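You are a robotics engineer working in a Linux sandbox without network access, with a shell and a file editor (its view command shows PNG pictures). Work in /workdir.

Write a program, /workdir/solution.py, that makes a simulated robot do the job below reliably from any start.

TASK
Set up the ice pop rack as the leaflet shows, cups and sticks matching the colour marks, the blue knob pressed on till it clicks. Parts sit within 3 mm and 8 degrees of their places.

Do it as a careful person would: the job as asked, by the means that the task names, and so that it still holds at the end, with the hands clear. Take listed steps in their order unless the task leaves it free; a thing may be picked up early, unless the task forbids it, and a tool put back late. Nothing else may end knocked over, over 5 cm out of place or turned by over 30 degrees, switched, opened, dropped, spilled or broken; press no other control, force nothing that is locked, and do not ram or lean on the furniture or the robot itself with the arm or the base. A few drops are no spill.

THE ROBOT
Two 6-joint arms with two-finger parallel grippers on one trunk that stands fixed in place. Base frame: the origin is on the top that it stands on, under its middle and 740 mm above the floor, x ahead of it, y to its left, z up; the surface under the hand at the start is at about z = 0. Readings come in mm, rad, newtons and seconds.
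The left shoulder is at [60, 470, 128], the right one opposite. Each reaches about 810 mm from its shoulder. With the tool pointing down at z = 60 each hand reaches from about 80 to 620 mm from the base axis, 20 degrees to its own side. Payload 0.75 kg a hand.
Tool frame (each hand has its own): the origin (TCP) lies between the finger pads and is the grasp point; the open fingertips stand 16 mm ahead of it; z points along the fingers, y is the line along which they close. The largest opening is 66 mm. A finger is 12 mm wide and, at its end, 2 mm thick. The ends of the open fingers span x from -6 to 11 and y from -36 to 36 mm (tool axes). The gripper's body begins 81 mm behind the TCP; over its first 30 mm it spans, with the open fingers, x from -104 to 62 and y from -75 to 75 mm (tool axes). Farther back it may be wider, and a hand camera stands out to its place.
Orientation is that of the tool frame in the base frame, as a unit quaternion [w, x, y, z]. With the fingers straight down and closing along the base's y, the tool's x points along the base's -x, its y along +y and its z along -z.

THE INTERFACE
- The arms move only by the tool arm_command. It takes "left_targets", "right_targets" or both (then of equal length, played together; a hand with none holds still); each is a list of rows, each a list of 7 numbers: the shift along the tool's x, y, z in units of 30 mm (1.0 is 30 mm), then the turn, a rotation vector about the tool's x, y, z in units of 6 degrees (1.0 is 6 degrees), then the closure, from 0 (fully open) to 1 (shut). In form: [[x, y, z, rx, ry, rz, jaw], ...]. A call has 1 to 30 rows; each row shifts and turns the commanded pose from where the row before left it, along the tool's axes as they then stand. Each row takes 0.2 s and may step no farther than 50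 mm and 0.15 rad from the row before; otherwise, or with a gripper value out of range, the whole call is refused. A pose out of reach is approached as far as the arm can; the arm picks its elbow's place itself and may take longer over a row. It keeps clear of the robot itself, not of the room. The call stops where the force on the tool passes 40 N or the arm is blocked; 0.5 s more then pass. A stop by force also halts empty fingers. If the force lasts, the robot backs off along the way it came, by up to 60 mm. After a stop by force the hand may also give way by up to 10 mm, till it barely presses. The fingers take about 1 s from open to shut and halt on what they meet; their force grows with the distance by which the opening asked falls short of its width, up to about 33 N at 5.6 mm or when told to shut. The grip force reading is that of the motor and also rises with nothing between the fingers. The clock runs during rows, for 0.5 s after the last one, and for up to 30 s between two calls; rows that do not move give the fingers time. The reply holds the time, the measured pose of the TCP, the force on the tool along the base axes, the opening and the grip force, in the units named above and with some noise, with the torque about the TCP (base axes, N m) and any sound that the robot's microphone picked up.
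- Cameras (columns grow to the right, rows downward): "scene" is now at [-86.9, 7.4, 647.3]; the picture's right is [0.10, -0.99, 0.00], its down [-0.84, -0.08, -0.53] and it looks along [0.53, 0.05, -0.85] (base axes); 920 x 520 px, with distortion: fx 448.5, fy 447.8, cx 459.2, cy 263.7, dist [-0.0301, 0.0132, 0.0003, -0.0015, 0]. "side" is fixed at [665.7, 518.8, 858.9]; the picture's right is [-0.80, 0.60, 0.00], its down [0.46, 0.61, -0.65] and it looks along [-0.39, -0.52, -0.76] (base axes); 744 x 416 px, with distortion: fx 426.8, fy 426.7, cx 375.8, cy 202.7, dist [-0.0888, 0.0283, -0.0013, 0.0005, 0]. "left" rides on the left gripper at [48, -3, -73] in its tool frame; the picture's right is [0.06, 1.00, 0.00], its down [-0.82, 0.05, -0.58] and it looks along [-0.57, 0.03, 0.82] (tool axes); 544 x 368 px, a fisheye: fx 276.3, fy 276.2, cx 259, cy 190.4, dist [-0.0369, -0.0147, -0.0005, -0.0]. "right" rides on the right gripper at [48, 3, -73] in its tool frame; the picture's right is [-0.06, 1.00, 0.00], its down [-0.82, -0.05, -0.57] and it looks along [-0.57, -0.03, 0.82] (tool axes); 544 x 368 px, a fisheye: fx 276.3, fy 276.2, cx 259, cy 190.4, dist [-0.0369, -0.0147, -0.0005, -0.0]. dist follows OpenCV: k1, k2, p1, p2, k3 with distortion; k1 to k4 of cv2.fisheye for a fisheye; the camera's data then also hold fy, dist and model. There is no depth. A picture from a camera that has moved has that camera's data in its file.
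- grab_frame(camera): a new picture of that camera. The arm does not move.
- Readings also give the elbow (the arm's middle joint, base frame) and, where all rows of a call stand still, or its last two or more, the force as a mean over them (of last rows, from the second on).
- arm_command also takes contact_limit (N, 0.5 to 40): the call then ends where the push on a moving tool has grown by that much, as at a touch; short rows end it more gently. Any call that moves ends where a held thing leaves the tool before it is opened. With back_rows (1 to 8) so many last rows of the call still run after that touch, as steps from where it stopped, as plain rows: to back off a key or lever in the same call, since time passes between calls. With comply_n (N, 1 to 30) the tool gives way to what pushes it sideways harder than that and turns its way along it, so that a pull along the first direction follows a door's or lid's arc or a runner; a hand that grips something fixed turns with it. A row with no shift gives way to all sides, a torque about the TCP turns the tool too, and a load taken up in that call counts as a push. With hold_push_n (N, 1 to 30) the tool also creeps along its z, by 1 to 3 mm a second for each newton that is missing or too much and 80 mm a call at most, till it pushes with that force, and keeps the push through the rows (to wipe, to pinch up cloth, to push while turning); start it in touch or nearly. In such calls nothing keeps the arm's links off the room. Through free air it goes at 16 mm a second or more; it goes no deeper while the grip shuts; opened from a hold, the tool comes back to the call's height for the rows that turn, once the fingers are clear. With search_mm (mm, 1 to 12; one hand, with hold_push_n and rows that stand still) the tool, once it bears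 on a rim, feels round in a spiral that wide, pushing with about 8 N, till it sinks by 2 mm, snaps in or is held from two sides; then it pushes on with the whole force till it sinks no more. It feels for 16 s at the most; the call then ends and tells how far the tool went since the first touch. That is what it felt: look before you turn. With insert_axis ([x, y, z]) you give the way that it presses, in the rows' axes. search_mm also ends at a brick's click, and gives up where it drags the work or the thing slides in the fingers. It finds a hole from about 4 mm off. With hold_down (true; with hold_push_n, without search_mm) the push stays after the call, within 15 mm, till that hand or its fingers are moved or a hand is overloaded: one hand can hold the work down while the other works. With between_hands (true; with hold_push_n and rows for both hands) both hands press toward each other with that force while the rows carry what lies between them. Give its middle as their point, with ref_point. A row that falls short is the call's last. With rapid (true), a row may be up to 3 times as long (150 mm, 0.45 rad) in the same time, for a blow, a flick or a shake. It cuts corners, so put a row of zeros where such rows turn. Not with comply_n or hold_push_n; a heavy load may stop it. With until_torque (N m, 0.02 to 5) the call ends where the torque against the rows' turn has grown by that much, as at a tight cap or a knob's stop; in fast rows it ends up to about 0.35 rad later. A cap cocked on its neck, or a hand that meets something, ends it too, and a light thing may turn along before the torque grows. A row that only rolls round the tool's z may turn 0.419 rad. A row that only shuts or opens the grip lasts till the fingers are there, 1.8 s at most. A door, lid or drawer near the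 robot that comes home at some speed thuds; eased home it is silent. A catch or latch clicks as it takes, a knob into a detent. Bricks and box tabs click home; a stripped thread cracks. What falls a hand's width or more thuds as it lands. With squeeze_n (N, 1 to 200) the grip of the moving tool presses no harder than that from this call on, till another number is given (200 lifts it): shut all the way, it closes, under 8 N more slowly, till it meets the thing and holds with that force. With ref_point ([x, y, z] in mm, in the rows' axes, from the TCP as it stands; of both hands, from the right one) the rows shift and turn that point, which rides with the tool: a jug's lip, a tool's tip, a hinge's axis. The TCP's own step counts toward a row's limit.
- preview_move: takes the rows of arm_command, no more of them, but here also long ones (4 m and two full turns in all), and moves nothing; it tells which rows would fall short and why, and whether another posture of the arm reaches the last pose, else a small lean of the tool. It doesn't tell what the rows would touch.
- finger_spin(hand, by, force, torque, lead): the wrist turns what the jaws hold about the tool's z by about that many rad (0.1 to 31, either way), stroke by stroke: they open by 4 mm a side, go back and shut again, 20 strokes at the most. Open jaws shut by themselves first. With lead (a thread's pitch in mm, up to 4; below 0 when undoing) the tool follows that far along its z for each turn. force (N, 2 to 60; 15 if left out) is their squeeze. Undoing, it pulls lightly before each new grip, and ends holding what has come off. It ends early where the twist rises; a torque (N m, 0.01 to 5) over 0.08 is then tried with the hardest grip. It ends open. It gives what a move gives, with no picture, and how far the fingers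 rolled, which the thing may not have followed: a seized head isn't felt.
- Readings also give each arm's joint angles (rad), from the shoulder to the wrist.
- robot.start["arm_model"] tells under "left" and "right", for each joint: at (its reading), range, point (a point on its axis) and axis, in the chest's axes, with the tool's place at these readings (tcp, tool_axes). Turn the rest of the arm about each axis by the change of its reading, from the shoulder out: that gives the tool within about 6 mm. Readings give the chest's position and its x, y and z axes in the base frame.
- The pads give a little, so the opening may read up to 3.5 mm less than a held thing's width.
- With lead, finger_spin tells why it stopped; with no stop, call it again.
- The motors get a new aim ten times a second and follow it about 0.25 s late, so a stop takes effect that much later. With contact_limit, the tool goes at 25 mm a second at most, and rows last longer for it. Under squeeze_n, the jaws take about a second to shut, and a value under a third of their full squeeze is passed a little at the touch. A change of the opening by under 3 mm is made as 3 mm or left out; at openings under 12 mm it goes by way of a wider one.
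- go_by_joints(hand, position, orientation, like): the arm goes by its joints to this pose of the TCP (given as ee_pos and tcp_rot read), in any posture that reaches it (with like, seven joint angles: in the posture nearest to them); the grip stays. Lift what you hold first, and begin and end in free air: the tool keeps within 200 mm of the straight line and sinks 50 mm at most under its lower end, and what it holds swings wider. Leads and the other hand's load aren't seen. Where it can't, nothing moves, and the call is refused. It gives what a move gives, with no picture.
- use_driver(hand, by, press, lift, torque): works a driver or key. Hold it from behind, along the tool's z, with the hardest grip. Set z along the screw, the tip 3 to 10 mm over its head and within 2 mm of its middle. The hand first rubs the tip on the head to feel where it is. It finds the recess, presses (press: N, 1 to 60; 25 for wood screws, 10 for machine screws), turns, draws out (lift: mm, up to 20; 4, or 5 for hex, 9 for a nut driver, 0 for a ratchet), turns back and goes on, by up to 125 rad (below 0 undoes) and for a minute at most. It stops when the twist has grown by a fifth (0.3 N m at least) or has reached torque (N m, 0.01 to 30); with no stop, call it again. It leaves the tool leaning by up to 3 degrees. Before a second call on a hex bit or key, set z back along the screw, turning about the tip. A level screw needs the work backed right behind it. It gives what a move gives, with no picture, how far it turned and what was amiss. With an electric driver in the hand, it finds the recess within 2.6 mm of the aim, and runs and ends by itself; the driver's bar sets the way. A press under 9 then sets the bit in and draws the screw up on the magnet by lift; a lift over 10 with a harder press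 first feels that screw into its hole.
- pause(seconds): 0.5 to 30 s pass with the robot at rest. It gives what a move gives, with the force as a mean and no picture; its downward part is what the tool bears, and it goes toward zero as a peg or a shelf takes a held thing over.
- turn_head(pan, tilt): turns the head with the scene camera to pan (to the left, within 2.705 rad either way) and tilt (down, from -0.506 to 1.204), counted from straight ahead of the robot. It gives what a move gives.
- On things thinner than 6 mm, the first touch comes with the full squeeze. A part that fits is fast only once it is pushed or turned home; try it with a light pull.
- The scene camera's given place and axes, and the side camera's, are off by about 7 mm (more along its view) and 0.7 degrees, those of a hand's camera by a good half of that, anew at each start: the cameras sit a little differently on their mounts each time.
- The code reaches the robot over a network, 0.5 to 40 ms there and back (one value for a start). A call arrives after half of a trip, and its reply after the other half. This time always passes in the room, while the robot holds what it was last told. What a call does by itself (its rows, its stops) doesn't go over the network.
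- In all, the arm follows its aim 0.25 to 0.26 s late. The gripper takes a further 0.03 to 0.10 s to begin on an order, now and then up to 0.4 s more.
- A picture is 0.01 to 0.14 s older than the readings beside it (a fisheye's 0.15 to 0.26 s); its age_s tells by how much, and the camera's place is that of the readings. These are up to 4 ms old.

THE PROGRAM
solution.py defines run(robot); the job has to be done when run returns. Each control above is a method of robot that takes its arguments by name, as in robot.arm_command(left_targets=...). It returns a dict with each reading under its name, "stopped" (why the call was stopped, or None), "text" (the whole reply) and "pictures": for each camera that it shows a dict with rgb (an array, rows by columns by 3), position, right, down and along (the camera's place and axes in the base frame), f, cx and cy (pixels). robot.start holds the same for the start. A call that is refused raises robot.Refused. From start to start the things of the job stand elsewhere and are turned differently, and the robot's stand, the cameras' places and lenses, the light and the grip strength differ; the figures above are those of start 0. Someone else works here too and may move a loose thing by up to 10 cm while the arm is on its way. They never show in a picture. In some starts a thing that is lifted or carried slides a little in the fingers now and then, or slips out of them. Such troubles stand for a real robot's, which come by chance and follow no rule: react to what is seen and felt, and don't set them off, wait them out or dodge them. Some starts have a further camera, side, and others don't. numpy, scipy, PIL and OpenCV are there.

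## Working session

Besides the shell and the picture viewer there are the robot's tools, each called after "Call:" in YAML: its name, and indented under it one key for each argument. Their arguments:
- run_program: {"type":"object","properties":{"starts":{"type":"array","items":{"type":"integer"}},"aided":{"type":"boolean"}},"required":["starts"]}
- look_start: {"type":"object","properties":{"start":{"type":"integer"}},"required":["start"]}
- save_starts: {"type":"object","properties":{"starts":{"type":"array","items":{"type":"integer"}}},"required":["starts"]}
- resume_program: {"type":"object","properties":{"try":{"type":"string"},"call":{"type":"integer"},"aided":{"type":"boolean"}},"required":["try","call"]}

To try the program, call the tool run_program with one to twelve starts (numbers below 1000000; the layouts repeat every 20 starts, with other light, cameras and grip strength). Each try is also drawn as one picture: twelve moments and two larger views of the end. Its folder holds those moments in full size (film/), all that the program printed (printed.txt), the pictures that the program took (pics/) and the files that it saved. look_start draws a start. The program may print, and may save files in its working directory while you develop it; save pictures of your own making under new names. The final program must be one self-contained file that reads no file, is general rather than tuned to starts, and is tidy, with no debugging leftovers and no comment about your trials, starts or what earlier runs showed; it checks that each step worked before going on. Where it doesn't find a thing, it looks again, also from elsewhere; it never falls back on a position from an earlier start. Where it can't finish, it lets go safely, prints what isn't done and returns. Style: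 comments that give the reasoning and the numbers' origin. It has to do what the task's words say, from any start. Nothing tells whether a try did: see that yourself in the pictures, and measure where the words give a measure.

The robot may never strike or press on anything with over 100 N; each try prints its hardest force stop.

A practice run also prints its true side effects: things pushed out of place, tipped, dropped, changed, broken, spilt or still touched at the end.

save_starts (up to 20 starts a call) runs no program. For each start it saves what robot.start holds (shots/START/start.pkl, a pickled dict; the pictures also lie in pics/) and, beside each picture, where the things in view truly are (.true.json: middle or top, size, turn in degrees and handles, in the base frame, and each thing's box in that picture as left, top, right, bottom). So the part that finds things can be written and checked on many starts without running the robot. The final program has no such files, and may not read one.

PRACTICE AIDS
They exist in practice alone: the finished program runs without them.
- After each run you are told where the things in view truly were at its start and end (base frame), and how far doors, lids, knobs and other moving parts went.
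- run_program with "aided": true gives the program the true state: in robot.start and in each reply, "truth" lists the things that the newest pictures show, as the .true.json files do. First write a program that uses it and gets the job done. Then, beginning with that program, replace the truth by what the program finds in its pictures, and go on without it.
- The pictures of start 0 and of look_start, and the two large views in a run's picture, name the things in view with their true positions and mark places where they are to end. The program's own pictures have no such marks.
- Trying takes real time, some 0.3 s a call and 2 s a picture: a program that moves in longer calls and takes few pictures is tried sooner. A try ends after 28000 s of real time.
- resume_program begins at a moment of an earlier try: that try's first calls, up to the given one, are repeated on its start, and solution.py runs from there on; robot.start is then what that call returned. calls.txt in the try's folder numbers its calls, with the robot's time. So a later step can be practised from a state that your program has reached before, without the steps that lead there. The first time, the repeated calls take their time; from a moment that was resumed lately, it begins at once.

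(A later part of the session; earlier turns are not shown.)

```bash
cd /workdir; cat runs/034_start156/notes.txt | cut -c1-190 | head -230
```

```text
[0 541s] ===== the yellow stick [382.18 -20.28  83.1 ] 70 [('left', 24, 20, 1.0)]
[5 552s] hover [383.86 -22.01  79.45] tilt 0
[5 552s] seen off by [-0.91 -2.34 -0.55  0.19  0.06 -1.  ]
[7 554s] near [384.16 -22.01  80.26] tilt 0
[7 554s] seen off by [ 0.19  0.09  0.81 -0.12 -0.14  0.99]
[8 555s] feel 7.00 7.46 21.56 [-0.44 -1.45 -7.38] [4.4, -4.3, 5.7]
[9 556s] feel 14.00 14.49 21.56 [ -0.9   -3.93 -13.97] [3.5, -3.0, 6.1]
[10 557s] feel 21.00 22.04 21.56 [  0.14  -5.61 -21.38] [2.6, -2.7, 5.0]
[10 557s] at grasp [-0.25 -1.44  0.99 -0.21 -0.22 -0.07]
[11 558s] width 22.80 [-0.01 -1.48  3.4  -0.37 -0.38 -0.04]
[14 564s] grip [ 0.68 -0.03 -0.01 -0.4   0.54 -0.28] 0.72 0.72
[14 564s] holder [-0.83  0.69 -0.1   0.06  0.02  0.03] 0.52 [0.51 0.6  1.31]
[14 564s] aside [0. 0.]
[22 572s] grip [ 0.32  0.03 -0.42  0.38 -0.16  0.79] 0.72 0.72
[22 572s] holder [-0.66  0.3  -0.39  0.25  0.04 -0.01] 0.57 [0.5  0.68 1.3 ]
[22 572s] error [ 1.55 -1.65  0.5   0.2  -0.28  0.56]
[29 579s] grip [ 0.15 -0.02 -0.28  0.09 -0.33  0.3 ] 0.71 0.71
[29 579s] holder [-0.59  0.41 -0.43  0.13  0.   -0.03] 0.49 [0.49 0.66 1.3 ]
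[29 579s] error [-1.69 -0.53  0.13  0.48 -0.22 -0.06]
[34 584s] grip [-0.17 -0.01  0.31  0.01  0.28  0.06] 0.72 0.72
[34 584s] holder [-0.6   0.22 -0.17  0.05 -0.   -0.  ] 0.53 [0.49 0.66 1.31]
[34 584s] error [-0.51  0.05  0.1   0.37 -0.22  0.43]
[35 585s] feel 9.00 4.54 17.84 [ 0.71  0.09 -4.54] [-12.6, 10.2, 0.9]
[36 586s] feel 13.00 4.62 17.84 [ 1.25  0.11 -4.62] [-9.5, 7.0, 7.0]
[37 587s] feel 17.00 4.70 17.84 [ 2.06 -0.78 -4.7 ] [-10.5, 11.2, 7.6]
[37 587s] held back [ 2.04 -1.22 61.13] [-10.5, 11.2, 7.6]
[38 587s] grip [ 0.13 -0.05 -0.24  0.04 -0.04  0.26] 0.71 0.72
[38 587s] holder [-0.62 -0.24 -0.43  0.19 -0.    0.08] 0.50 [0.49 0.67 1.3 ]
[39 588s] aside [-0.69  0.72]
[44 593s] grip [ 0.03  0.05  0.03  0.03  0.08 -0.14] 0.72 0.72
[44 593s] holder [-0.73 -0.23 -0.44  0.03 -0.02  0.14] 0.56 [0.5  0.64 1.3 ]
[44 593s] error [-0.    0.12  0.72 -0.1   0.24  0.45]
[45 594s] feel 9.00 3.53 17.22 [ 0.81 -0.41 -3.53] [-10.4, 10.8, 2.1]
[46 595s] feel 13.00 3.40 17.22 [ 1.35 -0.88 -3.4 ] [-5.9, 7.1, 10.0]
[46 595s] held back [ 0.5  -0.77 61.81] [-5.9, 7.1, 10.0]
[47 595s] grip [ 0.06 -0.03 -0.13 -0.11  0.07 -0.11] 0.71 0.71
[47 595s] holder [-0.76 -0.91 -0.39  0.2   0.05 -0.02] 0.56 [0.51 0.66 1.3 ]
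[48 597s] aside [-0.89  1.88]
[51 599s] grip [-0.    0.04 -0.01  0.13 -0.17  0.09] 0.73 0.72
[51 599s] holder [-2.1  -2.91 -0.45  0.51  0.05  0.31] 0.56 [0.48 0.69 1.3 ]
[51 599s] error [-1.4  -1.55 -0.61  0.71  0.14  0.15]
[53 600s] grip [-0.26  0.01  0.34 -0.14  0.09 -0.1 ] 0.71 0.71
[53 600s] holder [-2.28 -3.08 -0.82  0.33  0.06  0.4 ] 0.51 [0.48 0.71 1.3 ]
[53 600s] error [ 0.63 -0.35  1.53  0.52  0.13  0.75]
[54 601s] feel 9.00 2.70 16.40 [ 0.54 -0.09 -2.7 ] [-10.2, 10.7, 5.4]
[55 602s] feel 13.00 2.70 16.40 [ 0.83 -0.6  -2.7 ] [-2.8, 5.6, 11.8]
[55 602s] held back [-0.69  1.26 61.69] [-2.8, 5.6, 11.8]
[56 602s] grip [ 0.03 -0.01 -0.04  0.01  0.27  0.02] 0.71 0.72
[56 602s] holder [-1.38 -1.49 -0.73  0.31  0.    0.28] 0.51 [0.52 0.7  1.29]
[59 608s] survey lost []
[59 608s] COVERED
[61 615s] grip [-0.2   0.09  0.14 -0.41 -0.34 -0.52] 0.71 0.72
[61 615s] holder [-0.5  -0.35 -1.02  0.01 -0.03 -0.06] 0.80 [0.38 0.48 1.24]
[61 615s] aside [0. 0.]
[66 619s] grip [-0.01 -0.02  0.03 -0.11  0.05 -0.42] 0.64 0.64
[66 619s] holder [-0.48 -0.13 -0.57  0.11 -0.05 -0.05] 0.82 [0.36 0.4  0.97]
[66 619s] error [-0.7   0.6   1.25  0.42  0.11 -0.64]
[67 621s] feel 9.00 8.15 16.67 [ 1.53 -1.2  -8.15] [-2.6, 2.0, 2.7]
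[68 622s] feel 13.00 8.65 16.67 [ 1.53 -1.19 -8.65] [-4.8, 4.7, 5.2]
[69 623s] feel 17.00 8.64 16.67 [ 2.26 -1.28 -8.64] [-9.5, 7.3, 7.5]
[70 624s] feel 21.00 8.63 16.67 [ 2.67 -1.68 -8.63] [-12.1, 10.9, 7.6]
[70 624s] held back [ 2.45 -2.23 56.01] [-12.1, 10.9, 7.6]
[71 624s] grip [ 0.14 -0.04 -0.28 -0.1  -0.57 -0.16] 0.73 0.73
[71 624s] holder [-0.66 -0.1  -0.52  0.21 -0.02 -0.04] 0.80 [0.35 0.38 0.92]
[72 625s] aside [-0.88  0.89]
[80 633s] grip [ 0.08  0.12 -0.13  0.08  0.18  0.17] 0.75 0.75
[80 633s] holder [-0.69 -0.04 -0.72  0.19  0.02 -0.11] 0.81 [0.36 0.39 0.98]
[80 633s] error [ 0.07  0.09 -0.19 -0.26  0.31 -0.03]
[81 634s] feel 9.00 9.47 18.10 [ 1.43 -0.4  -9.47] [-8.6, 6.9, -1.4]
[82 636s] feel 13.00 12.68 18.10 [  1.74  -0.99 -12.68] [-1.9, 1.3, 3.2]
[83 637s] feel 17.00 17.84 18.10 [  1.95  -0.92 -17.84] [-6.1, 6.0, -1.6]
[83 637s] dipped [-0.7   1.36 48.25] [-6.1, 6.0, -1.6]
[84 638s] feel 12.00 11.66 37.25 [  1.69  -0.39 -11.69] [2.1, -1.8, 6.2]
[85 639s] feel 24.00 23.52 37.25 [  1.52  -0.34 -23.55] [2.5, -2.0, 6.3]
[86 640s] feel 36.00 35.35 37.25 [  0.99   0.46 -35.36] [2.2, -2.3, 6.3]
[87 641s] feel 37.90 37.63 37.25 [  1.31   0.09 -37.66] [2.9, -2.1, 6.4]
[87 641s] down [ 0.97  0.56 10.58] [2.9, -2.1, 6.4]
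[88 642s] feel 4.00 3.44 7.82 [ 0.53 -0.26 -3.7 ] [3.1, -1.4, 6.0]
[89 643s] feel 8.00 8.01 7.82 [-0.14  0.38 -8.2 ] [2.1, -2.2, 6.5]
[89 643s] down [0.83 0.96 2.38] [2.1, -2.2, 6.5]
[93 651s] survey lost []
[93 651s] ===== the red stick [380.99 107.32 100.  ] 108 [('left', 24, 90, 1.6), ('left', 24, 50, 10.2)]
[95 663s] hover [381.56 106.27  97.81] tilt 90
[95 663s] seen off by [-0.04 -2.17  1.02 -0.03 -0.91 -0.11]
[97 666s] near [381.46 106.24  98.26] tilt 90
[97 666s] seen off by [-0.11  0.46  0.03 -0.01 -0.02  0.03]
[98 667s] feel 7.00 5.88 20.55 [ 1.81  0.93 -5.79] [2.4, -4.1, 6.5]
[99 668s] feel 14.00 11.91 20.55 [  1.69   1.75 -11.79] [2.5, -4.5, 5.4]
[100 669s] feel 21.00 18.59 20.55 [  2.47   2.38 -18.43] [3.9, -2.2, 5.4]
[101 670s] feel 22.96 21.21 20.55 [  2.06   2.79 -21.04] [6.8, -9.1, 12.5]
[101 670s] at grasp [-1.6  -1.72  0.51 -0.22  0.2  -0.06]
[102 671s] width 22.80 [-1.58 -1.56  0.5   0.02  0.11 -0.06]
[105 677s] grip [ 0.34  0.1  -1.59 -0.1   1.07 -0.07] 0.89 0.89
[107 680s] feel 3.00 1.84 11.30 [ 0.32 -0.19 -1.89] [0.2, -3.2, 5.8]
[108 681s] feel 6.00 5.64 11.30 [ 0.05  0.32 -5.66] [0.4, -2.9, 4.9]
[109 682s] feel 9.00 6.33 11.30 [-0.03  0.33 -6.34] [1.3, -2.6, 12.0]
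[109 682s] set down 0.91
[113 690s] survey lost []
[113 690s] ===== the red stick [151.45 121.46   6.81] 108 [('left', 24, 50, 10.0)]
[115 700s] hover [151.01 120.56   6.13] tilt 90
[115 700s] seen off by [-0.53 -0.76  0.89  0.11 -0.12  0.08]
[117 701s] near [151.08 121.05   5.95] tilt 90
[117 701s] seen off by [ 0.08 -0.21 -0.49  0.05  0.02  0.02]
[118 703s] feel 7.00 7.38 19.90 [ 2.    5.25 -5.11] [3.3, -23.5, -5.1]
[119 704s] feel 14.00 14.35 19.90 [ 2.3 10.7 -9.5] [2.7, -22.0, -3.9]
[120 705s] feel 19.55 18.11 19.90 [  2.63  13.61 -11.89] [2.4, -21.3, -3.6]
[121 706s] feel 21.35 18.74 19.90 [  2.51  14.5  -11.87] [3.2, -22.2, -1.8]
[122 707s] feel 22.52 18.88 19.90 [  2.5   14.71 -11.87] [3.0, -22.8, -2.4]
[123 708s] feel 23.54 19.16 19.90 [  2.59  15.1  -11.86] [3.0, -23.0, -0.6]
[124 709s] feel 24.54 19.30 19.90 [  2.68  15.3  -11.85] [1.6, -22.1, -0.5]
[125 710s] feel 25.54 19.36 19.90 [  2.67  15.39 -11.84] [4.6, -22.3, 0.7]
[126 712s] feel 26.54 19.34 19.90 [  2.67  15.48 -11.73] [2.9, -24.7, 2.0]
[127 713s] feel 27.54 19.42 19.90 [  2.76  15.58 -11.73] [3.1, -22.7, 4.1]
[127 713s] at grasp [-2.24 -1.08 -1.84  1.14  0.01 -0.11]
[134 724s] survey lost []
[134 724s] ===== the red stick [151.75 121.37   5.95] 108 [('left', 24, 50, 12.8)]
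[136 736s] hover [150.64 120.67   5.4 ] tilt 90
[136 736s] seen off by [-1.2  -0.58  0.69  0.05 -0.12 -0.06]
[138 737s] near [151.08 120.84   6.33] tilt 90
[138 737s] seen off by [ 0.5   1.   -0.18 -0.1   0.09  0.  ]
[139 738s] feel 7.00 7.26 19.39 [-0.42  4.64 -5.59] [3.7, -21.0, -4.5]
[140 740s] feel 14.00 14.82 19.39 [ -0.65   9.97 -10.96] [3.6, -22.3, -4.6]
[141 741s] feel 18.57 19.43 19.39 [ -0.62  13.4  -14.06] [3.4, -21.1, -4.4]
[141 741s] at grasp [-0.39  0.11  0.19  0.04  0.12 -0.23]
[142 742s] width 22.80 [-0.56 -0.41  0.07 -0.06  0.08 -0.33]
[145 749s] grip [-0.89  0.03  0.73  0.15  0.48 -0.21] 0.80 0.80
[145 749s] holder [-0.81 -0.48 -0.65  0.    0.    0.  ] 0.00 [2.5 2.5 1.5]
[145 749s] aside [0. 0.]
[151 757s] stop stopped in row 3 (left hand): the force on the tool passed its limit at 40 N (the readings are from after the stop); the commanded pose is now the measured one
[152 757s] grip [-1.3   0.04 -2.18 -0.7   2.21  0.9 ] 0.82 0.82
[152 757s] holder [-0.51  0.21 -1.03  0.13 -0.02  0.02] 0.51 [1.09 1.97 1.22]
[152 757s] error [ -1.11   2.01 -18.2    0.19   1.75  -0.4 ]
[155 760s] stop stopped in row 3 (left hand): the force on the tool passed its limit at 40 N (the readings are from after the stop); the commanded pose is now the measured one
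[156 760s] grip [-3.82 -0.06 -2.65  0.58  3.81 -1.03] 0.64 0.84
[156 760s] holder [-0.81 -0.48 -0.65  0.    0.    0.  ] 0.00 [2.5 2.5 1.5]
[156 760s] error [ -0.89   2.76 -18.52  -1.42  -1.26  -0.39]
[158 762s] stop stopped in row 3 (left hand): the force on the tool passed its limit at 40 N (the readings are from after the stop); the commanded pose is now the measured one
[159 762s] grip [-1.1   0.02 -1.11  1.02  3.74 -0.9 ] 0.84 0.84
[159 762s] holder [-0.81 -0.48 -0.65  0.    0.    0.  ] 0.00 [2.5 2.5 1.5]
[159 762s] error [ -0.46   1.66 -18.34  -3.21  -2.33  -0.25]
[161 764s] feel 9.00 0.94 35.67 [ 2.31 -4.08 -0.94] [-17.3, 7.5, 30.3]
[161 764s] held back [ 1.55 -7.2  82.91] [-17.3, 7.5, 30.3]
[162 764s] grip [-0.19  0.02 -0.21 -0.23  2.31  0.33] 0.86 0.86
[162 764s] holder [-0.81 -0.48 -0.65  0.    0.    0.  ] 0.00 [2.5 2.5 1.5]
[163 765s] stop stopped in row 4 (left hand): the force on the tool passed its limit at 40 N (the readings are from after the stop); the commanded pose is now the measured one
[163 765s] aside [-0.66  1.  ]
[166 769s] stop stopped in row 3 (left hand): the force on the tool passed its limit at 40 N (the readings are from after the stop); the commanded pose is now the measured one
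[167 769s] grip [-1.24  0.01 -0.57  0.28  1.29  0.37] 0.82 0.82
[167 769s] holder [-0.14  0.47 -1.38  0.23 -0.04  0.06] 0.36 [1.19 2.17 1.17]
[167 769s] error [ -1.05   3.87 -18.53   1.49   0.93   0.05]
[169 771s] stop stopped in row 3 (left hand): the force on the tool passed its limit at 40 N (the readings are from after the stop); the commanded pose is now the measured one
[170 771s] grip [ 0.09 -0.05 -0.1   0.44 -0.13  0.16] 0.84 0.84
[170 771s] holder [-1.32  0.29 -1.24  0.19  0.01 -0.06] 0.31 [1.55 2.18 1.16]
[170 771s] error [ -1.12   5.53 -18.17   2.5    0.22  -0.08]
[172 773s] stop stopped in row 4 (left hand): the force on the tool passed its limit at 40 N (the readings are from after the stop); the commanded pose is now the measured one
[173 773s] grip [-1.58  0.06 -0.59 -0.34 -2.95  0.36] 0.85 0.85
[173 773s] holder [ 0.99  0.3  -1.27  0.2  -0.08  0.18] 0.50 [1.22 2.15 1.11]
[173 773s] error [ -1.32   6.95 -18.75   5.22   0.41  -0.09]
[175 775s] stop stopped in row 3 (left hand): the force on the tool passed its limit at 40 N (the readings are from after the stop); the commanded pose is now the measured one
[175 775s] held back [ 1.83 -7.78 83.63] [-0.9, 2.3, -0.9]
[176 775s] grip [ 0.   -0.05 -0.18  0.16 -0.17 -0.37] 0.85 0.85
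[176 775s] holder [-1.46 -0.08 -1.06  0.25  0.02 -0.08] 0.55 [1.33 2.04 1.09]
[178 777s] stop stopped in row 4 (left hand): the force on the tool passed its limit at 40 N (the readings are from after the stop); the commanded pose is now the measured one
[178 777s] aside [-1.12  2.  ]
[181 780s] stop stopped in row 3 (left hand): the force on the tool passed its limit at 40 N (the readings are from after the stop); the commanded pose is now the measured one
[182 780s] grip [ -7.86   0.1   -5.16   0.43 -12.34  -0.2 ] 0.47 0.85
[182 780s] holder [-1.16 -0.05 -1.    0.12  0.01 -0.04] 0.49 [1.47 2.18 1.1 ]
[182 780s] error [ -1.67  12.38 -18.32  12.55   0.83   1.04]
[190 788s] grip [ -3.98  -0.34   1.     1.98 -26.11  -1.58] 0.46 0.72
[190 788s] holder [ 0.34 -0.47 -0.09  0.06 -0.05 -0.05] 0.65 [0.44 2.5  1.27]
[190 788s] error [ 2.73 23.58  0.11 25.2  -3.01  1.49]
[197 796s] grip [ 0.2   2.39  2.15 -7.3  -0.99  3.81] 0.42 0.42
[197 796s] holder [-0.74  1.04 -0.09  0.02  0.01 -0.12] 0.70 [0.44 0.35 0.93]
[197 796s] error [-12.02   2.62   1.92   1.21   8.46   0.62]
[198 797s] feel 9.00 8.64 16.09 [ 2.92 -0.76 -8.64] [0.7, 6.8, 4.9]
[199 798s] feel 13.00 8.65 16.09 [ 3.11 -0.97 -8.65] [-1.4, 9.7, 9.0]
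[200 799s] feel 17.00 8.64 16.09 [ 3.34 -1.18 -8.64] [-3.5, 10.1, 11.6]
[201 800s] feel 21.00 8.75 16.09 [ 3.42 -1.48 -8.75] [2.2, 7.9, 21.3]
[201 800s] held back [14.55 -1.73 55.14] [2.2, 7.9, 21.3]
[202 800s] grip [ 0.12 -0.45 -0.05 -3.11 -0.97 -0.31] 0.83 0.84
[202 800s] holder [-0.75  0.62 -0.37  0.18  0.04 -0.02] 0.76 [0.37 0.31 0.7 ]
[205 806s] survey lost []
[205 806s] COVERED
[205 806s] FAILED Traceback (most recent call last):
  File "solution.py", line 2199, in run
    job.work()
    ~~~~~~~~^^
  File "solution.py", line 2174, in work
    self.fill_seats()
    ~~~~~~~~~~~~~~~^^
  File "solution.py", line 2167, in fill_seats
    self.work_on(seats[0])
    ~~~~~~~~~~~~^^^^^^^^^^
  File "solution.py", line 2132, in work_on
    self.put_aside(arm, origin)
    ~~~~~~~~~~~~~~^^^^^^^^^^^^^
  File "solution.py", line 1986, in put_aside
    raise Unfinished(f"there is no place to put {arm.load} down")
<run_path>.Unfinished: there is no place to put the red stick down

[206 808s] feel 6.00 6.93 78.00 [ 0.97 -3.93 -6.93] [7.2, 0.9, 6.1]
[207 809s] feel 12.00 13.43 78.00 [  0.83  -4.45 -13.43] [8.0, -1.2, 5.9]
[208 810s] feel 18.00 18.73 78.00 [  0.41  -4.45 -18.73] [8.8, -1.4, 7.0]
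[209 812s] feel 24.00 28.20 78.00 [  2.45  -5.03 -28.2 ] [1.5, -0.5, 7.7]
[210 813s] feel 30.00 34.70 78.00 [  1.73  -5.03 -34.7 ] [2.0, -0.3, 6.7]
[211 814s] feel 36.00 40.90 78.00 [  1.89  -4.93 -40.9 ] [0.7, 0.1, 6.4]
[212 815s] feel 42.00 46.80 78.00 [  1.17  -4.73 -46.8 ] [0.9, 0.2, 7.2]
[213 816s] feel 48.00 53.18 78.00 [  1.46  -4.71 -53.18] [2.3, -0.5, 7.2]
[214 817s] feel 54.00 58.98 78.00 [  1.72  -5.   -58.98] [0.4, 0.3, 7.0]
[215 818s] feel 60.00 65.57 78.00 [  1.39  -4.89 -65.57] [0.3, 0.2, 6.3]
[216 819s] feel 66.00 71.36 78.00 [  1.06  -4.98 -71.36] [0.4, 0.7, 6.3]
[217 820s] feel 72.00 77.05 78.00 [  1.63  -5.16 -77.05] [0.6, -0.5, 7.9]
[218 822s] feel 73.00 77.95 78.00 [  1.34  -4.65 -77.95] [1.0, -0.8, 7.4]
[220 825s] real 386.06 cpu 31.63 pictures 41
```

View /workdir/runs/034_start156/film.png

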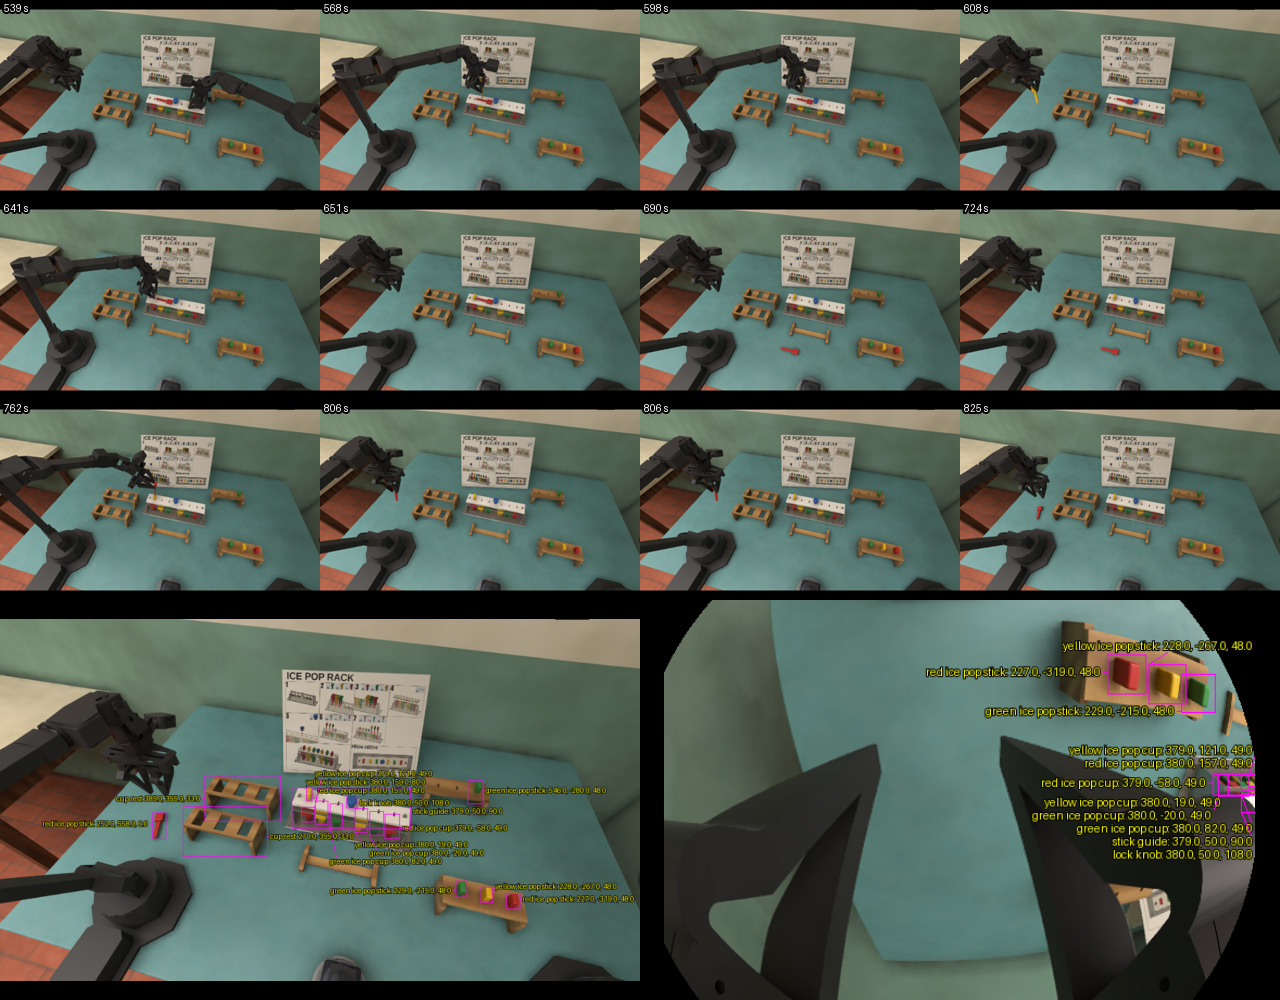

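```bash
cd /workdir; cat src/70_plan*.py
```

```text
# ---------------------------------------------------------------- choosing grasps and ways

# `tool` is the tool's pose in the part's frame. `lean` turns it about the line along which the fingers close,
# from straight above the part; where it is positive the hand camera is underneath.
Grasp = collections.namedtuple("Grasp", "tool width opening lean cost")


def grasps(kind, holds):
    """Each hold is (closing axis, width, z of the faces' middle, how far the tips pass that, cost)."""
    found = []
    for (axis, width, z, depth, cost), lean in itertools.product(holds, range(-170, 181, 10)):
        closing = np.eye(3)[axis]
        R = np.column_stack([np.cross(closing, -UP), closing, -UP]) @ rot_y(-lean * DEG)
        tool = pose(z * UP + depth * R[:, 2] - R @ PAD, R)
        if clearance([(PALM, tool)], [(kind.hull, np.eye(4))]) > 0:
            found.append(Grasp(tool, width, min(width + 14, WIDEST), lean * DEG, cost))
    return found


# The tips stop short of a flange's or a handle's lower edge, since that comes to lie on the rack.
GRASPS = {CUP: grasps(CUP, [(0, 52, -5.5, 3, 0), (1, 32, -5.5, 3, 0.8), (0, 42, -52, 2, 2), (1, 22, -52, 2, 2)]),
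          STICK: grasps(STICK, [(0, 24, -14, 6, 0), (0, 24, -14, 3, 0.5), (0, 24, -14, 0, 1.5), (1, 12, -12, 4, 1.5),
                                (0, 10.8, -45, 3, 3), (0, 10.8, -70, 3, 3.5)]),
          KNOB: grasps(KNOB, [(0, 26, -5.7, 6, 0), (0, 26, -5.7, 2, 1), (0, 17, -19, 2, 2)]),
          GUIDE: grasps(GUIDE, [(0, 56, -4, 7, 0), (0, 56, -4, 2.5, 1)])}
STANDOFF = 55.0   # from here the hand camera sees a part whole, between the open fingers
PARKED = np.array([0.0, -0.57, 2.09, 0.0, 1.62, 0.0])   # folded over its foot, out of the scene camera's way

# One carry: the poses of the tool as it takes the part, and of the part as it is let go.
Carry = collections.namedtuple("Carry", "arm grasp tool place end cost")


def tool_pose(at, camera_side, lean):
    """The tool pointing down with its camera toward a heading, and leaning that way."""
    return pose(at, rot_z(camera_side) @ rot_x(np.pi) @ rot_y(-lean))


def awkwardness(hand, tool, rise):
    """What it costs to work at a pose, coming along the fingers or from `rise` above; infinite out of reach.
    Near a straight elbow half a mm takes 20 mrad at the joints, and the arm gets jerky."""
    lean = np.arccos(np.clip(-tool[2, 2], -1, 1))
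    if lean > 65 * DEG or abs(tool[2, 1]) > 0.6:
        return np.inf
    q = joints_for(hand, tool)
    room, elbow = leeway(q), q[2]
    for other in (backed_off(tool, STANDOFF), shifted(tool, rise * UP)):
        there = joints_for(hand, other)
        room, elbow = min(room, leeway(there)), min(elbow, there[2])
        if room < 0.06 or np.abs(there - q).max() > 1.2:
            return np.inf
    return ((lean / (40 * DEG)) ** 4 + 2 * max(0.3 - room, 0) + 12 * max(0.9 - elbow, 0) ** 2
            + 0.1 * abs(q[5]) + 0.2 * abs(q[3]))


class Place:
    """A pose in which a part stands or could be put down, and what each grasp costs there."""

    def __init__(self, world, thing, T, holder=None, penalty=0.0):
        self.world, self.kind, self.T, self.holder, self.penalty = world, thing.kind, T, holder, penalty
        self.others = world.bodies([thing]) + [(STAND, np.eye(4))]
        # `rise` is the lift that takes the part 10 mm clear of all that is under and beside it.
        # A stick that stands has its blade in a slot, whether that has been seen or not.
        beside, least = world.bodies([thing, world.leaflet]), 66 if thing.kind is STICK and tilt(T) < 7 * DEG else 30
        self.rise = next((h for h in range(least, 140, 4)
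                          if clearance([(self.kind.hull, shifted(T, h * UP))], beside, 10) >= 10), 140)
        self.reached, self.cleared = {}, {}

    def reachable(self, arm):
        """{index of a grasp: [(cost, the part's pose)]} by reach and lean alone."""
        if arm not in self.reached:
            self.reached[arm] = found = {}
            for (i, grasp), T in itertools.product(enumerate(GRASPS[self.kind]), self.kind.alike(self.T)):
                tool = T @ grasp.tool
                cost = awkwardness(arm.hand, tool, self.rise)
                if cost < np.inf and self.world.is_indoors(tool):
                    if self.holder and self.kind in LEAN_COSTS:
                        cost += np.interp(grasp.lean / DEG, *LEAN_COSTS[self.kind])
                    found.setdefault(i, []).append((cost + self.world.bad_luck(tool), T))
        return self.reached[arm]

    def cost(self, arm, i):
        """(cost, the part's pose) of grasp i with clearances counted in; the cost is infinite where it collides."""
        if (arm, i) not in self.cleared:
            grasp, best = GRASPS[self.kind][i], (np.inf, None)
            for cost, T in sorted(self.reachable(arm).get(i, ()), key=lambda c: c[0]):
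                if cost < best[0]:
                    room = room_for(arm, T @ grasp.tool, grasp.opening, self.others)
                    best = min(best, (cost + 0.25 * max(7 - room, 0) if room > 0.5 else np.inf, T), key=lambda c: c[0])
            self.cleared[arm, i] = best
        return self.cleared[arm, i]


def room_for(arm, tool, opening, others):
    """The least clearance of the open hand at a pose and on its way there. The table's level is known
    three times as well as the places of things."""
    room = 7.0
    for back in (0, 20, STANDOFF):
        bodies = arm_bodies(arm.hand, joints_for(arm.hand, backed_off(tool, back)), opening)
        room = min(room, max(lowest(bodies[:3]) * np.array([1, 3])), arm_clearance(bodies, others, 7))
        if room < 0:
            break
    return room


def best_carry(arms, start, end):
    """The cheapest way to take a part from one place to another in one grip, or None."""
    if not arms:
        return None
    options = []
    for arm in arms:
        here, there = start.reachable(arm), end.reachable(arm)
        options += [(GRASPS[start.kind][i].cost + min(c for c, _ in here[i]) + min(c for c, _ in there[i]), arm, i)
                    for i in here if i in there]
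    best = None
    for bound, arm, i in sorted(options, key=lambda o: o[0]):
        if best and bound >= best.cost:
            break
        grasp, (take, T) = GRASPS[start.kind][i], start.cost(arm, i)
        if take < np.inf:
            put, at = end.cost(arm, i)
            if put < np.inf and (not best or grasp.cost + take + put < best.cost):
                best = Carry(arm, grasp, T @ grasp.tool, end, at, grasp.cost + take + put)
    return best


def openness(world, thing, points):
    """How far points on the table are from everything but that thing, and their worth as places for it:
    that room up to 90 mm, less what they lie beyond the easy reach of either arm."""
    points = np.c_[points[:, :2], np.full(len(points), 40)]
    room = np.minimum(world.inside_table(points) - 60, STAND.distance(points) - 30)
    for shape, T in world.bodies([thing]):
        edges = ConvexHull(apply(T, shape.corners)[:, :2]).equations
        room = np.minimum(room, (points[:, :2] @ edges[:, :2].T + edges[:, 2]).max(1))
    reach = np.max([norm(points - shoulder(hand), axis=1) for hand in SIDES], 0)
    return room, np.minimum(room, 90) - 0.5 * np.maximum(reach - 540, 0)


def free_spots(world, thing, count=5):
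    grid = np.array(list(itertools.product(range(90, 520, 20), range(-400, 401, 20))))
    room, worth = openness(world, thing, grid)
    worth[room < thing.kind.hull.half[:2].max() + 22] = -np.inf
    spots = []
    while len(spots) < count and worth.max() > -np.inf:
        spots.append(grid[worth.argmax()])
        worth[norm(grid - spots[-1], axis=1) < 70] = -np.inf
    return spots


def stopovers(world, thing, lying):
    """Places where a part can be put down to be taken anew: standing ones, or lying ones too."""
    kind, places = thing.kind, []
    if kind is STICK:
        # A stick stands only in a slot, and one in a slot of its own colour would be a step out of turn.
        for holder, T in world.sockets(STICK, [thing]):
            y = apply(inv(world.rack.T), T[:3, 3])[1]
            own = holder is world.guide and world.marks[np.abs(np.array(SLOTS) - y).argmin()] == thing.colour
            if not own and not world.is_covered(thing, T):
                places.append(Place(world, thing, T, holder, 1.5))
    for R, rarity in kind.lies if lying else kind.lies[:1]:
        upright = R[2, 2] > 0.999
        if upright or lying and abs(R[2, 2]) < 0.35:
            span = 2 * np.pi / kind.spins if upright else 2 * np.pi
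            for xy, yaw in itertools.product(free_spots(world, thing), np.arange(0, span - 0.01, 30 * DEG)):
                places.append(Place(world, thing, kind.resting(rot_z(yaw) @ R, xy), None, 1 + rarity))
    return places


def best_route(world, arms, thing, goal):
    """The carries that take a part to the goal at least cost, by way of up to two stopovers; or None."""
    def total(route):
        return sum(c.cost + c.place.penalty + 2 for c in route)

    start = Place(world, thing, world.settled(thing))
    direct = best_carry(arms, start, goal)
    routes = [[direct]] if direct else []
    for lying in (False, True):
        if routes and min(map(total, routes)) < (12 if lying else 5.5):
            break
        places = stopovers(world, thing, lying)
        lasts = {p: best_carry(arms, p, goal) for p in places}
        lasts = sorted(((c.cost, p, c) for p, c in lasts.items() if c), key=lambda l: l[0])
        routes += [[first, last] for _, p, last in lasts[:16] if (first := best_carry(arms, start, p))]
        if lying and min(map(total, routes), default=np.inf) > 16:
            firsts = sorted((c for p in places if (c := best_carry(arms, start, p))), key=lambda c: c.cost)
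            routes += [[first, second, last] for first in firsts[:12] for _, p, last in lasts[:10]
                       if (second := best_carry(arms, first.place, p))]
    return min(routes, key=total, default=None)


def top_of(kind, T):
    """The highest point of a part over the middle of its flange, handle or cap."""
    above = apply(T, kind.hull.pieces[0].mean(0)) + 200 * UP
    return above - UP * kind.hull.ray_entry(apply(inv(T), above), -T[2:3, :3]).min()


def best_drag(world, arms, thing):
    """The arm, the tool's pose and the shift that draw a part farthest into the open; or None."""
    T, others = world.settled(thing), world.bodies([thing]) + [(STAND, np.eye(4))]
    hull, tips = thing.kind.hull, top_of(thing.kind, T)

    def room(by):
        return clearance([(hull, shifted(T, by + 2 * UP))], others, 5)

    shifts, least = [], room(0) - 1.5
    for angle in np.arange(0, 360, 15) * DEG:
        steps = (far * rot_z(angle)[:, 0] for far in range(15, 181, 15))
        shifts += list(itertools.takewhile(lambda by: room(by) > least, steps))[1:]
    tools = [shifted(tool := tool_pose(tips, side * DEG, lean * DEG), -tool[:3, :3] @ PAD)
             for side, lean in itertools.product(range(0, 360, 15), range(-45, 46, 15))]

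    def cost(arm, tool):
        cost = awkwardness(arm.hand, tool, 30) + world.bad_luck(tool)
        return cost if cost < np.inf and world.is_indoors(tool) and room_for(arm, tool, 0, others) > 3 else np.inf

    starts = sorted(((cost(arm, tool), arm, tool) for arm in arms for tool in tools), key=lambda s: s[0])
    starts = [s for s in starts[:25] if s[0] < np.inf]
    for by in sorted(shifts, key=lambda by: 0.1 * norm(by) - openness(world, thing, (tips + by)[None])[1][0]):
        for _, arm, tool in starts:
            if all(cost(arm, shifted(tool, share * by)) < np.inf for share in (1, 0.66, 0.33)):
                return arm, tool, by
    return None


def raised(hand, q, by):
    """The angles that lift the tool straight up as far as the arm can, and by the shoulder alone for the rest."""
    tool = tool_at(hand, q)
    for lift in range(by, 0, -20):
        there = joints_for(hand, shifted(tool, lift * UP))
        if leeway(there) > 0 and np.abs(there - q).max() < 1:
            q, by = there, by - lift
            break
    return swung(hand, q, by)


def way_between(arm, goal, opening, others):
    """Joint angles, a row apart, that take the arm to the goal clear of everything; or None."""
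    def state(q):
        bodies = arm.bodies(q, opening)
        return bodies[0][1][:3, 3], arm_clearance(bodies, others, 25), lowest(bodies[:3] + bodies[5:])

    def is_clear(q, margin, height):
        # Near its ends the way may be as tight and as low as they are.
        at, room, low = state(q)
        return (room > min(margin, *(r + 0.006 * margin * norm(at - p) for p, r, _ in ends)) - 3
                and low > min(height, *(z + 0.7 * norm((at - p)[:2]) for p, _, z in ends)) - 8)

    def rows(a, b):
        far, turn = gap(tool_at(arm.hand, a), tool_at(arm.hand, b))
        count = 1 + int(max(far / 32, turn / 0.11, np.abs(b - a).max() / 0.11))
        return list(np.linspace(a, b, count + 1)[1:])

    start = arm.q
    ends = state(start), state(goal)
    folded = np.r_[(start[0] + goal[0]) / 2, PARKED[1:5], (start[5] + goal[5]) / 2]
    vias = [], [folded], [raised(arm.hand, folded, 100)]
    heights = sorted(itertools.product((0, 50, 100, 170), repeat=2), key=sum)
    # A good way keeps 25 mm off what is known, and 110 mm up, over any part that someone may have moved.
    for (margin, height), via, (up, down) in itertools.product(((25, 110), (12, 40)), vias, heights):
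        corners = ([start] + [raised(arm.hand, start, up)] * (up > 0) + via
                   + [raised(arm.hand, goal, down)] * (down > 0) + [goal])
        path = [q for a, b in zip(corners, corners[1:]) for q in rows(a, b)]
        if all(is_clear(q, margin, height) for q in path[2::3] + path[::3] + path[1::3]):
            # The last row is cut up so that the arm eases in.
            before = ([start] + path)[-2]
            return path[:-1] + [before + share * (goal - before) for share in (0.6, 0.9, 1)]
    return None
```

```bash
cd /workdir; cat src/25_parts*.py; cat dev/ed.py dev/t_onguide.py; cat dev/replay.py
```

```text
# ---------------------------------------------------------------- the things of the job
# All sizes were measured in close pictures. A thing's frame lies in the middle of its top, with z up,
# x across the rack (away from the robot) and y along it.

SLOTS = (108, 70, 32, -32, -70, -108)   # y of the rack's and the guide's slots, from the robot's left
DECK = 74.0                             # height of the rack's deck


class Kind:
    """A kind of thing. `shape` has the edges that pictures show, `hull` is the plainer body used for outlines
    and clearances. `lies` lists the ways it can come to rest as (turn from upright, how unlikely that is);
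    `spins` is the number of turns about z that leave it the same."""

    def __init__(self, name, pieces, hull=None, lies=((np.eye(3), 0),), spins=2, spacing=3.0):
        self.name, self.lies, self.spins = name, lies, spins
        self.shape = Shape(pieces, spacing)
        self.hull = Shape(hull or pieces, 2 * spacing)

    def alike(self, T):
        """All the poses in which the thing looks as it does in T."""
        return [T @ pose(R=rot_z(2 * np.pi * i / self.spins)) for i in range(self.spins)]

    def nearest(self, T, other):
        """T spun about its own z so as to match the other pose best."""
        turn = heading(T[:3, :3].T @ other[:3, 0])
        return T @ pose(R=rot_z(turn if self.spins > 2 else turn - wrap(turn, 2 * np.pi / self.spins)))

    def resting(self, R, xy, level=0.0):
        """The pose turned by R with the middle over xy and the lowest point on that level."""
        T = pose(R=R)
        return shifted(T, np.r_[xy - apply(T, self.hull.middle)[:2], level - apply(T, self.hull.corners)[:, 2].min()])


def rack_pieces(sides):
    return (pierced_plate(68.2, 291.6, -4.2, 0, [(y, 45.9, 26) for y in SLOTS])
            + [box(-44.2, 44.2, -169.1, 169.1, -DECK, 3 - DECK)]
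            + [box(-33.4, 33.4, s * 142, s * 145.8, 3 - DECK, -4.2) for s in (-1, 1)]
            + [turned((0, 4), (top - 5, 4), (top, 2.2), at=(0, y), sides=sides)
               for y, top in ((0, 32), (134, 27.6), (-134, 27.6))]
            + [box(-34.7, -34.1, y - 14, y + 14, -14.2, 0) for y in SLOTS])


def rest_pieces(length, height, holes):
    return (pierced_plate(64.5, length, -6, 0, holes)
            + [box(-37.5, 37.5, s * length / 2, s * (length / 2 - 10), -height, -6) for s in (-1, 1)])


CUP_BODY = taper((-12, 43, 23.5), (-74, 37, 17))
STICK_BLADE = taper((-28, 10.8, 3.3), (-79, 10.8, 3.3), (-84, 4.7, 1.5))
KNOB_CAP = turned((0, 10.8), (-0.6, 12.3), (-2.2, 13), (-9.2, 13), (-10.8, 12.3), (-11.4, 10.8), sides=24)
# A lying cup rests on its flange and foot at 83 degrees, a lying knob on its cap and stem at 72, or on its cap's rim.
CUP = Kind("cup", pierced_plate(52, 32, -12, 0, [(0, 39.5, 19)]) + [CUP_BODY],
           [box(-26, 26, -16, 16, -12, 0), CUP_BODY],
           [(np.eye(3), 0), (rot_x(83 * DEG), 1), (rot_y(83 * DEG), 1), (rot_x(np.pi), 2),
            (rot_x(25 * DEG), 2), (rot_y(25 * DEG), 2)], spacing=2.0)
STICK = Kind("stick", [rounded(box(-8.8, 8.8, -2.8, 2.8, -24.8, -3.2), 3.2), STICK_BLADE],
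             [box(-12, 12, -6, 6, -28, 0), STICK_BLADE],
             [(rot_x(90 * DEG), 1), (rot_y(90 * DEG), 1.5), (rot_x(60 * DEG), 2.5), (rot_x(115 * DEG), 2.5)],
             spacing=1.5)
KNOB = Kind("knob", [KNOB_CAP, turned((-11.4, 8.4), (-26, 8.4), sides=24)],
            [turned((0, 13), (-11.4, 13), sides=12), turned((-11.4, 8.4), (-26, 8.4), sides=12)],
            [(np.eye(3), 0), (rot_x(72 * DEG), 1), (rot_x(90 * DEG), 1.4), (rot_x(np.pi), 1)], spins=16, spacing=1.5)
GUIDE = Kind("guide",
             pierced_plate(56, 292, -8, 0, [(y, 12.3, 4.4) for y in SLOTS] + [(y, 9, 9) for y in (-134, 0, 134)]),
             [box(-28, 28, -146, 146, -8, 0)])
# On the rack the guide's sides can't be told from the deck's, white on white, so it is known by the rims of its holes.
GUIDE_HOLES = Shape(GUIDE.shape.pieces, 1.5)
GUIDE_HOLES.keep((np.abs(GUIDE_HOLES.points[:, 0]) < 10) & (GUIDE_HOLES.points[:, 2] > -0.1))
GUIDE_HOLES.outward[:, 2] = 0
RACK = Kind("rack", rack_pieces(32), rack_pieces(8), spins=1)
MARK = Kind("mark", [box(-35, -34.1, -14, 14, -14.2, 0)])
CUP_REST = Kind("cup rest", rest_pieces(188, 66, [(y, 47, 27) for y in (-62, 0, 62)]))
STICK_REST = Kind("stick rest", rest_pieces(168, 62, [(y, 12.3, 4.4) for y in (-52, 0, 52)]), rest_pieces(168, 62, []))
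BATTENS = Kind("battens", [box(-12, 12, -83, 83, -14, 0)] + [box(-36, 36, s * 83, s * 95, -14, 0) for s in (-1, 1)])
# The leaflet is an A3 board that leans back by 30 degrees on a prop; its frame lies in the middle of its foot.
BOARD = [(x + d, y, z) for x, z in ((0, 0), (148, 257)) for y in (-210, 210) for d in (0, 0.5)]
LEAFLET = Kind("leaflet", [np.array(BOARD)], [np.array(BOARD + [(200, -210, 0), (200, 210, 0)])], spins=1, spacing=8.0)

# The places that take a part upright: {holder: [(part, y, height of the part's top over the holder's)]}.
SOCKETS = {RACK: [(CUP, y, 12) for y in SLOTS] + [(GUIDE, 0, 20)],
           GUIDE: [(STICK, y, 28) for y in SLOTS] + [(KNOB, 0, 26)],
           CUP_REST: [(CUP, y, 12) for y in (-62, 0, 62)],
           STICK_REST: [(STICK, y, 28) for y in (-52, 0, 52)]}
# A stick can also jam partway into a slot, aslant. These are such poses in the seat's frame, turned about the slot.
JAMMED = [pose((0, 0, -32), rot_y(across * DEG) @ rot_x(along * DEG)) @ pose((0, 0, 32 + out))
          for out, slants in ((18, (-9, 9)), (32, (-9, 9)), (45, (-25, -12, 12, 25)))
          for across in slants for along in (-8, 8)]
# How a part goes in: from what height over its seat; how well it is lined up first, along and about the base axes;
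# the play at its foot across and along the rack; the height that it is lowered to; and the height under which nothing
# can hold it up but the fingers. A part pressed on its seat may jump in the fingers, so it is let go just over it.
Entry = collections.namedtuple("Entry", "height tolerance play end enough")
ENTRIES = {CUP: Entry(62, (1.2, 1.2, 3, 0.02, 0.02, 0.02), (4.4, 4.5), 2, 7),
           GUIDE: Entry(20, (0.7, 0.7, 2, 0.012, 0.03, 0.005), (2.3, 2.3), 1.5, 4.5),
           KNOB: Entry(12, (0.7, 0.7, 2, 0.03, 0.03, 0.2), (2.1, 2.1), 6, 10),
           STICK: Entry(56, (1, 0.4, 3, 0.03, 0.03, 0.03), (3.8, 1.4), 3, 8)}
# Leans of the hand in degrees, and what they cost there. From straight behind a part the hand camera doesn't see
# where a cup's foot, a stick's tip or a knob's stem hangs, and a knob pressed from far aside tips over.
LEAN_COSTS = {CUP: ((-20, -10, 0), (6, 1, 0)),
              STICK: ((-20, -10, 10, 35, 45), (6, 2, 0, 0, 4)),
              KNOB: ((-30, -10, 0, 25, 40), (9, 0.5, 0, 0, 7))}


def sub(p,*pairs):
    p='/workdir/src/'+p+'.py';s=open(p).read()
    for a,b in pairs:
        assert s.count(a)==1,(p,a,s.count(a))
        s=s.replace(a,b)
    open(p,'w').write(s)
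def span(p,a,b,new):
    p='/workdir/src/'+p+'.py';s=open(p).read()
    assert s.count(a)==1,(a,s.count(a))
    i=s.index(a);j=s.index(b,i) if b else len(s)
    open(p,'w').write(s[:i]+new+s[j:])
# python t_onguide.py N layouts... : routes for a seated stick that has jumped out and lies on the guide
import sys,time
from t_plan import *
N=int(sys.argv[1])
for i in map(int,sys.argv[2:]):
    w,arms=world(i);rng=np.random.default_rng(i)
    seats=[(CUP,c,y,12,w.rack) for c,y in zip(w.marks,SLOTS)]+[(GUIDE,'pale',0,20,w.rack),(KNOB,'blue',0,46,w.guide)]+[(STICK,c,y,48,w.guide) for c,y in zip(w.marks,SLOTS)]
    for kind,c,y,z,holder in seats:
        ts=[t for t in w.loose if t.kind is kind and t.colour==c and not t.home];T=w.rack.T@pose((0,y,z))
        t=max(ts,key=lambda t:t.middle[1])
        if kind is STICK and y in (108,70,-32):
            for k in range(N):
                while 1:
                    xy=T[:2,3]+rng.normal(0,(10,40))
                    t.T=kind.resting(rot_z(rng.normal(0,.5)+np.pi*rng.integers(2))@kind.lies[0][0],xy,94)
                    hd=apply(inv(w.guide.T),apply(t.T,(0,0,-20)))
                    if clearance([t.body],w.bodies([t,w.guide]),60)>0.5 and abs(hd[0])<22 and abs(hd[1])<135: break
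                t0=time.time();out=f'{i} {y} {np.round(xy)} head {heading(t.T[:,2])/DEG:.0f}';w.setbacks=[]
                for n in range(3):
                    r=best_route(w,arms,t,Place(w,t,T,holder))
                    if r or n==2: break
                    t1=time.time();d=best_drag(w,arms,t)
                    if not d: break
                    w.setbacks.append(d[1]);t.T=shifted(t.T,d[2]);out+=f' DRAG {d[0].hand[0]} {np.round(t.middle[:2])} ({time.time()-t1:.0f}s)'
                print(out,f'{time.time()-t0:.0f}s','NONE' if not r else ' > '.join(f"{c.arm.hand[0]}{c.grasp.width}@{c.grasp.lean/DEG:.0f}->{c.place.holder.kind.name if c.place.holder else round(tilt(c.end)/DEG)}" for c in r)+f'({sum(c.cost for c in r):.0f})',flush=True)
        t.T=T;t.home=True
from lib import *
from lib import _D
class End(BaseException): pass
class Replay:
    class Refused(Exception): pass
    def __init__(s,run,upto=10**9):
        s.L=load(run);s.start=s.L[0][2];s.i=0;s.upto=upto
    def __getattr__(s,n):
        def f(**k):
            s.i+=1
            if s.i>=len(s.L) or s.i>s.upto: raise End('end')
            m,kk,r,_=s.L[s.i]
            if m!=n: raise End(f'differs at {s.i}: {n} vs {m}')
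            if 'refused' in r: raise s.Refused(r['refused'])
            return r
        return f
def replay(run,upto=10**9,dir=None):
    _D['dir']=dir
    job=Job(dev_begin(Replay(run,upto)))
    try: job.work()
    except (End,Unfinished) as e: print('ENDED',repr(e))
    return job
```

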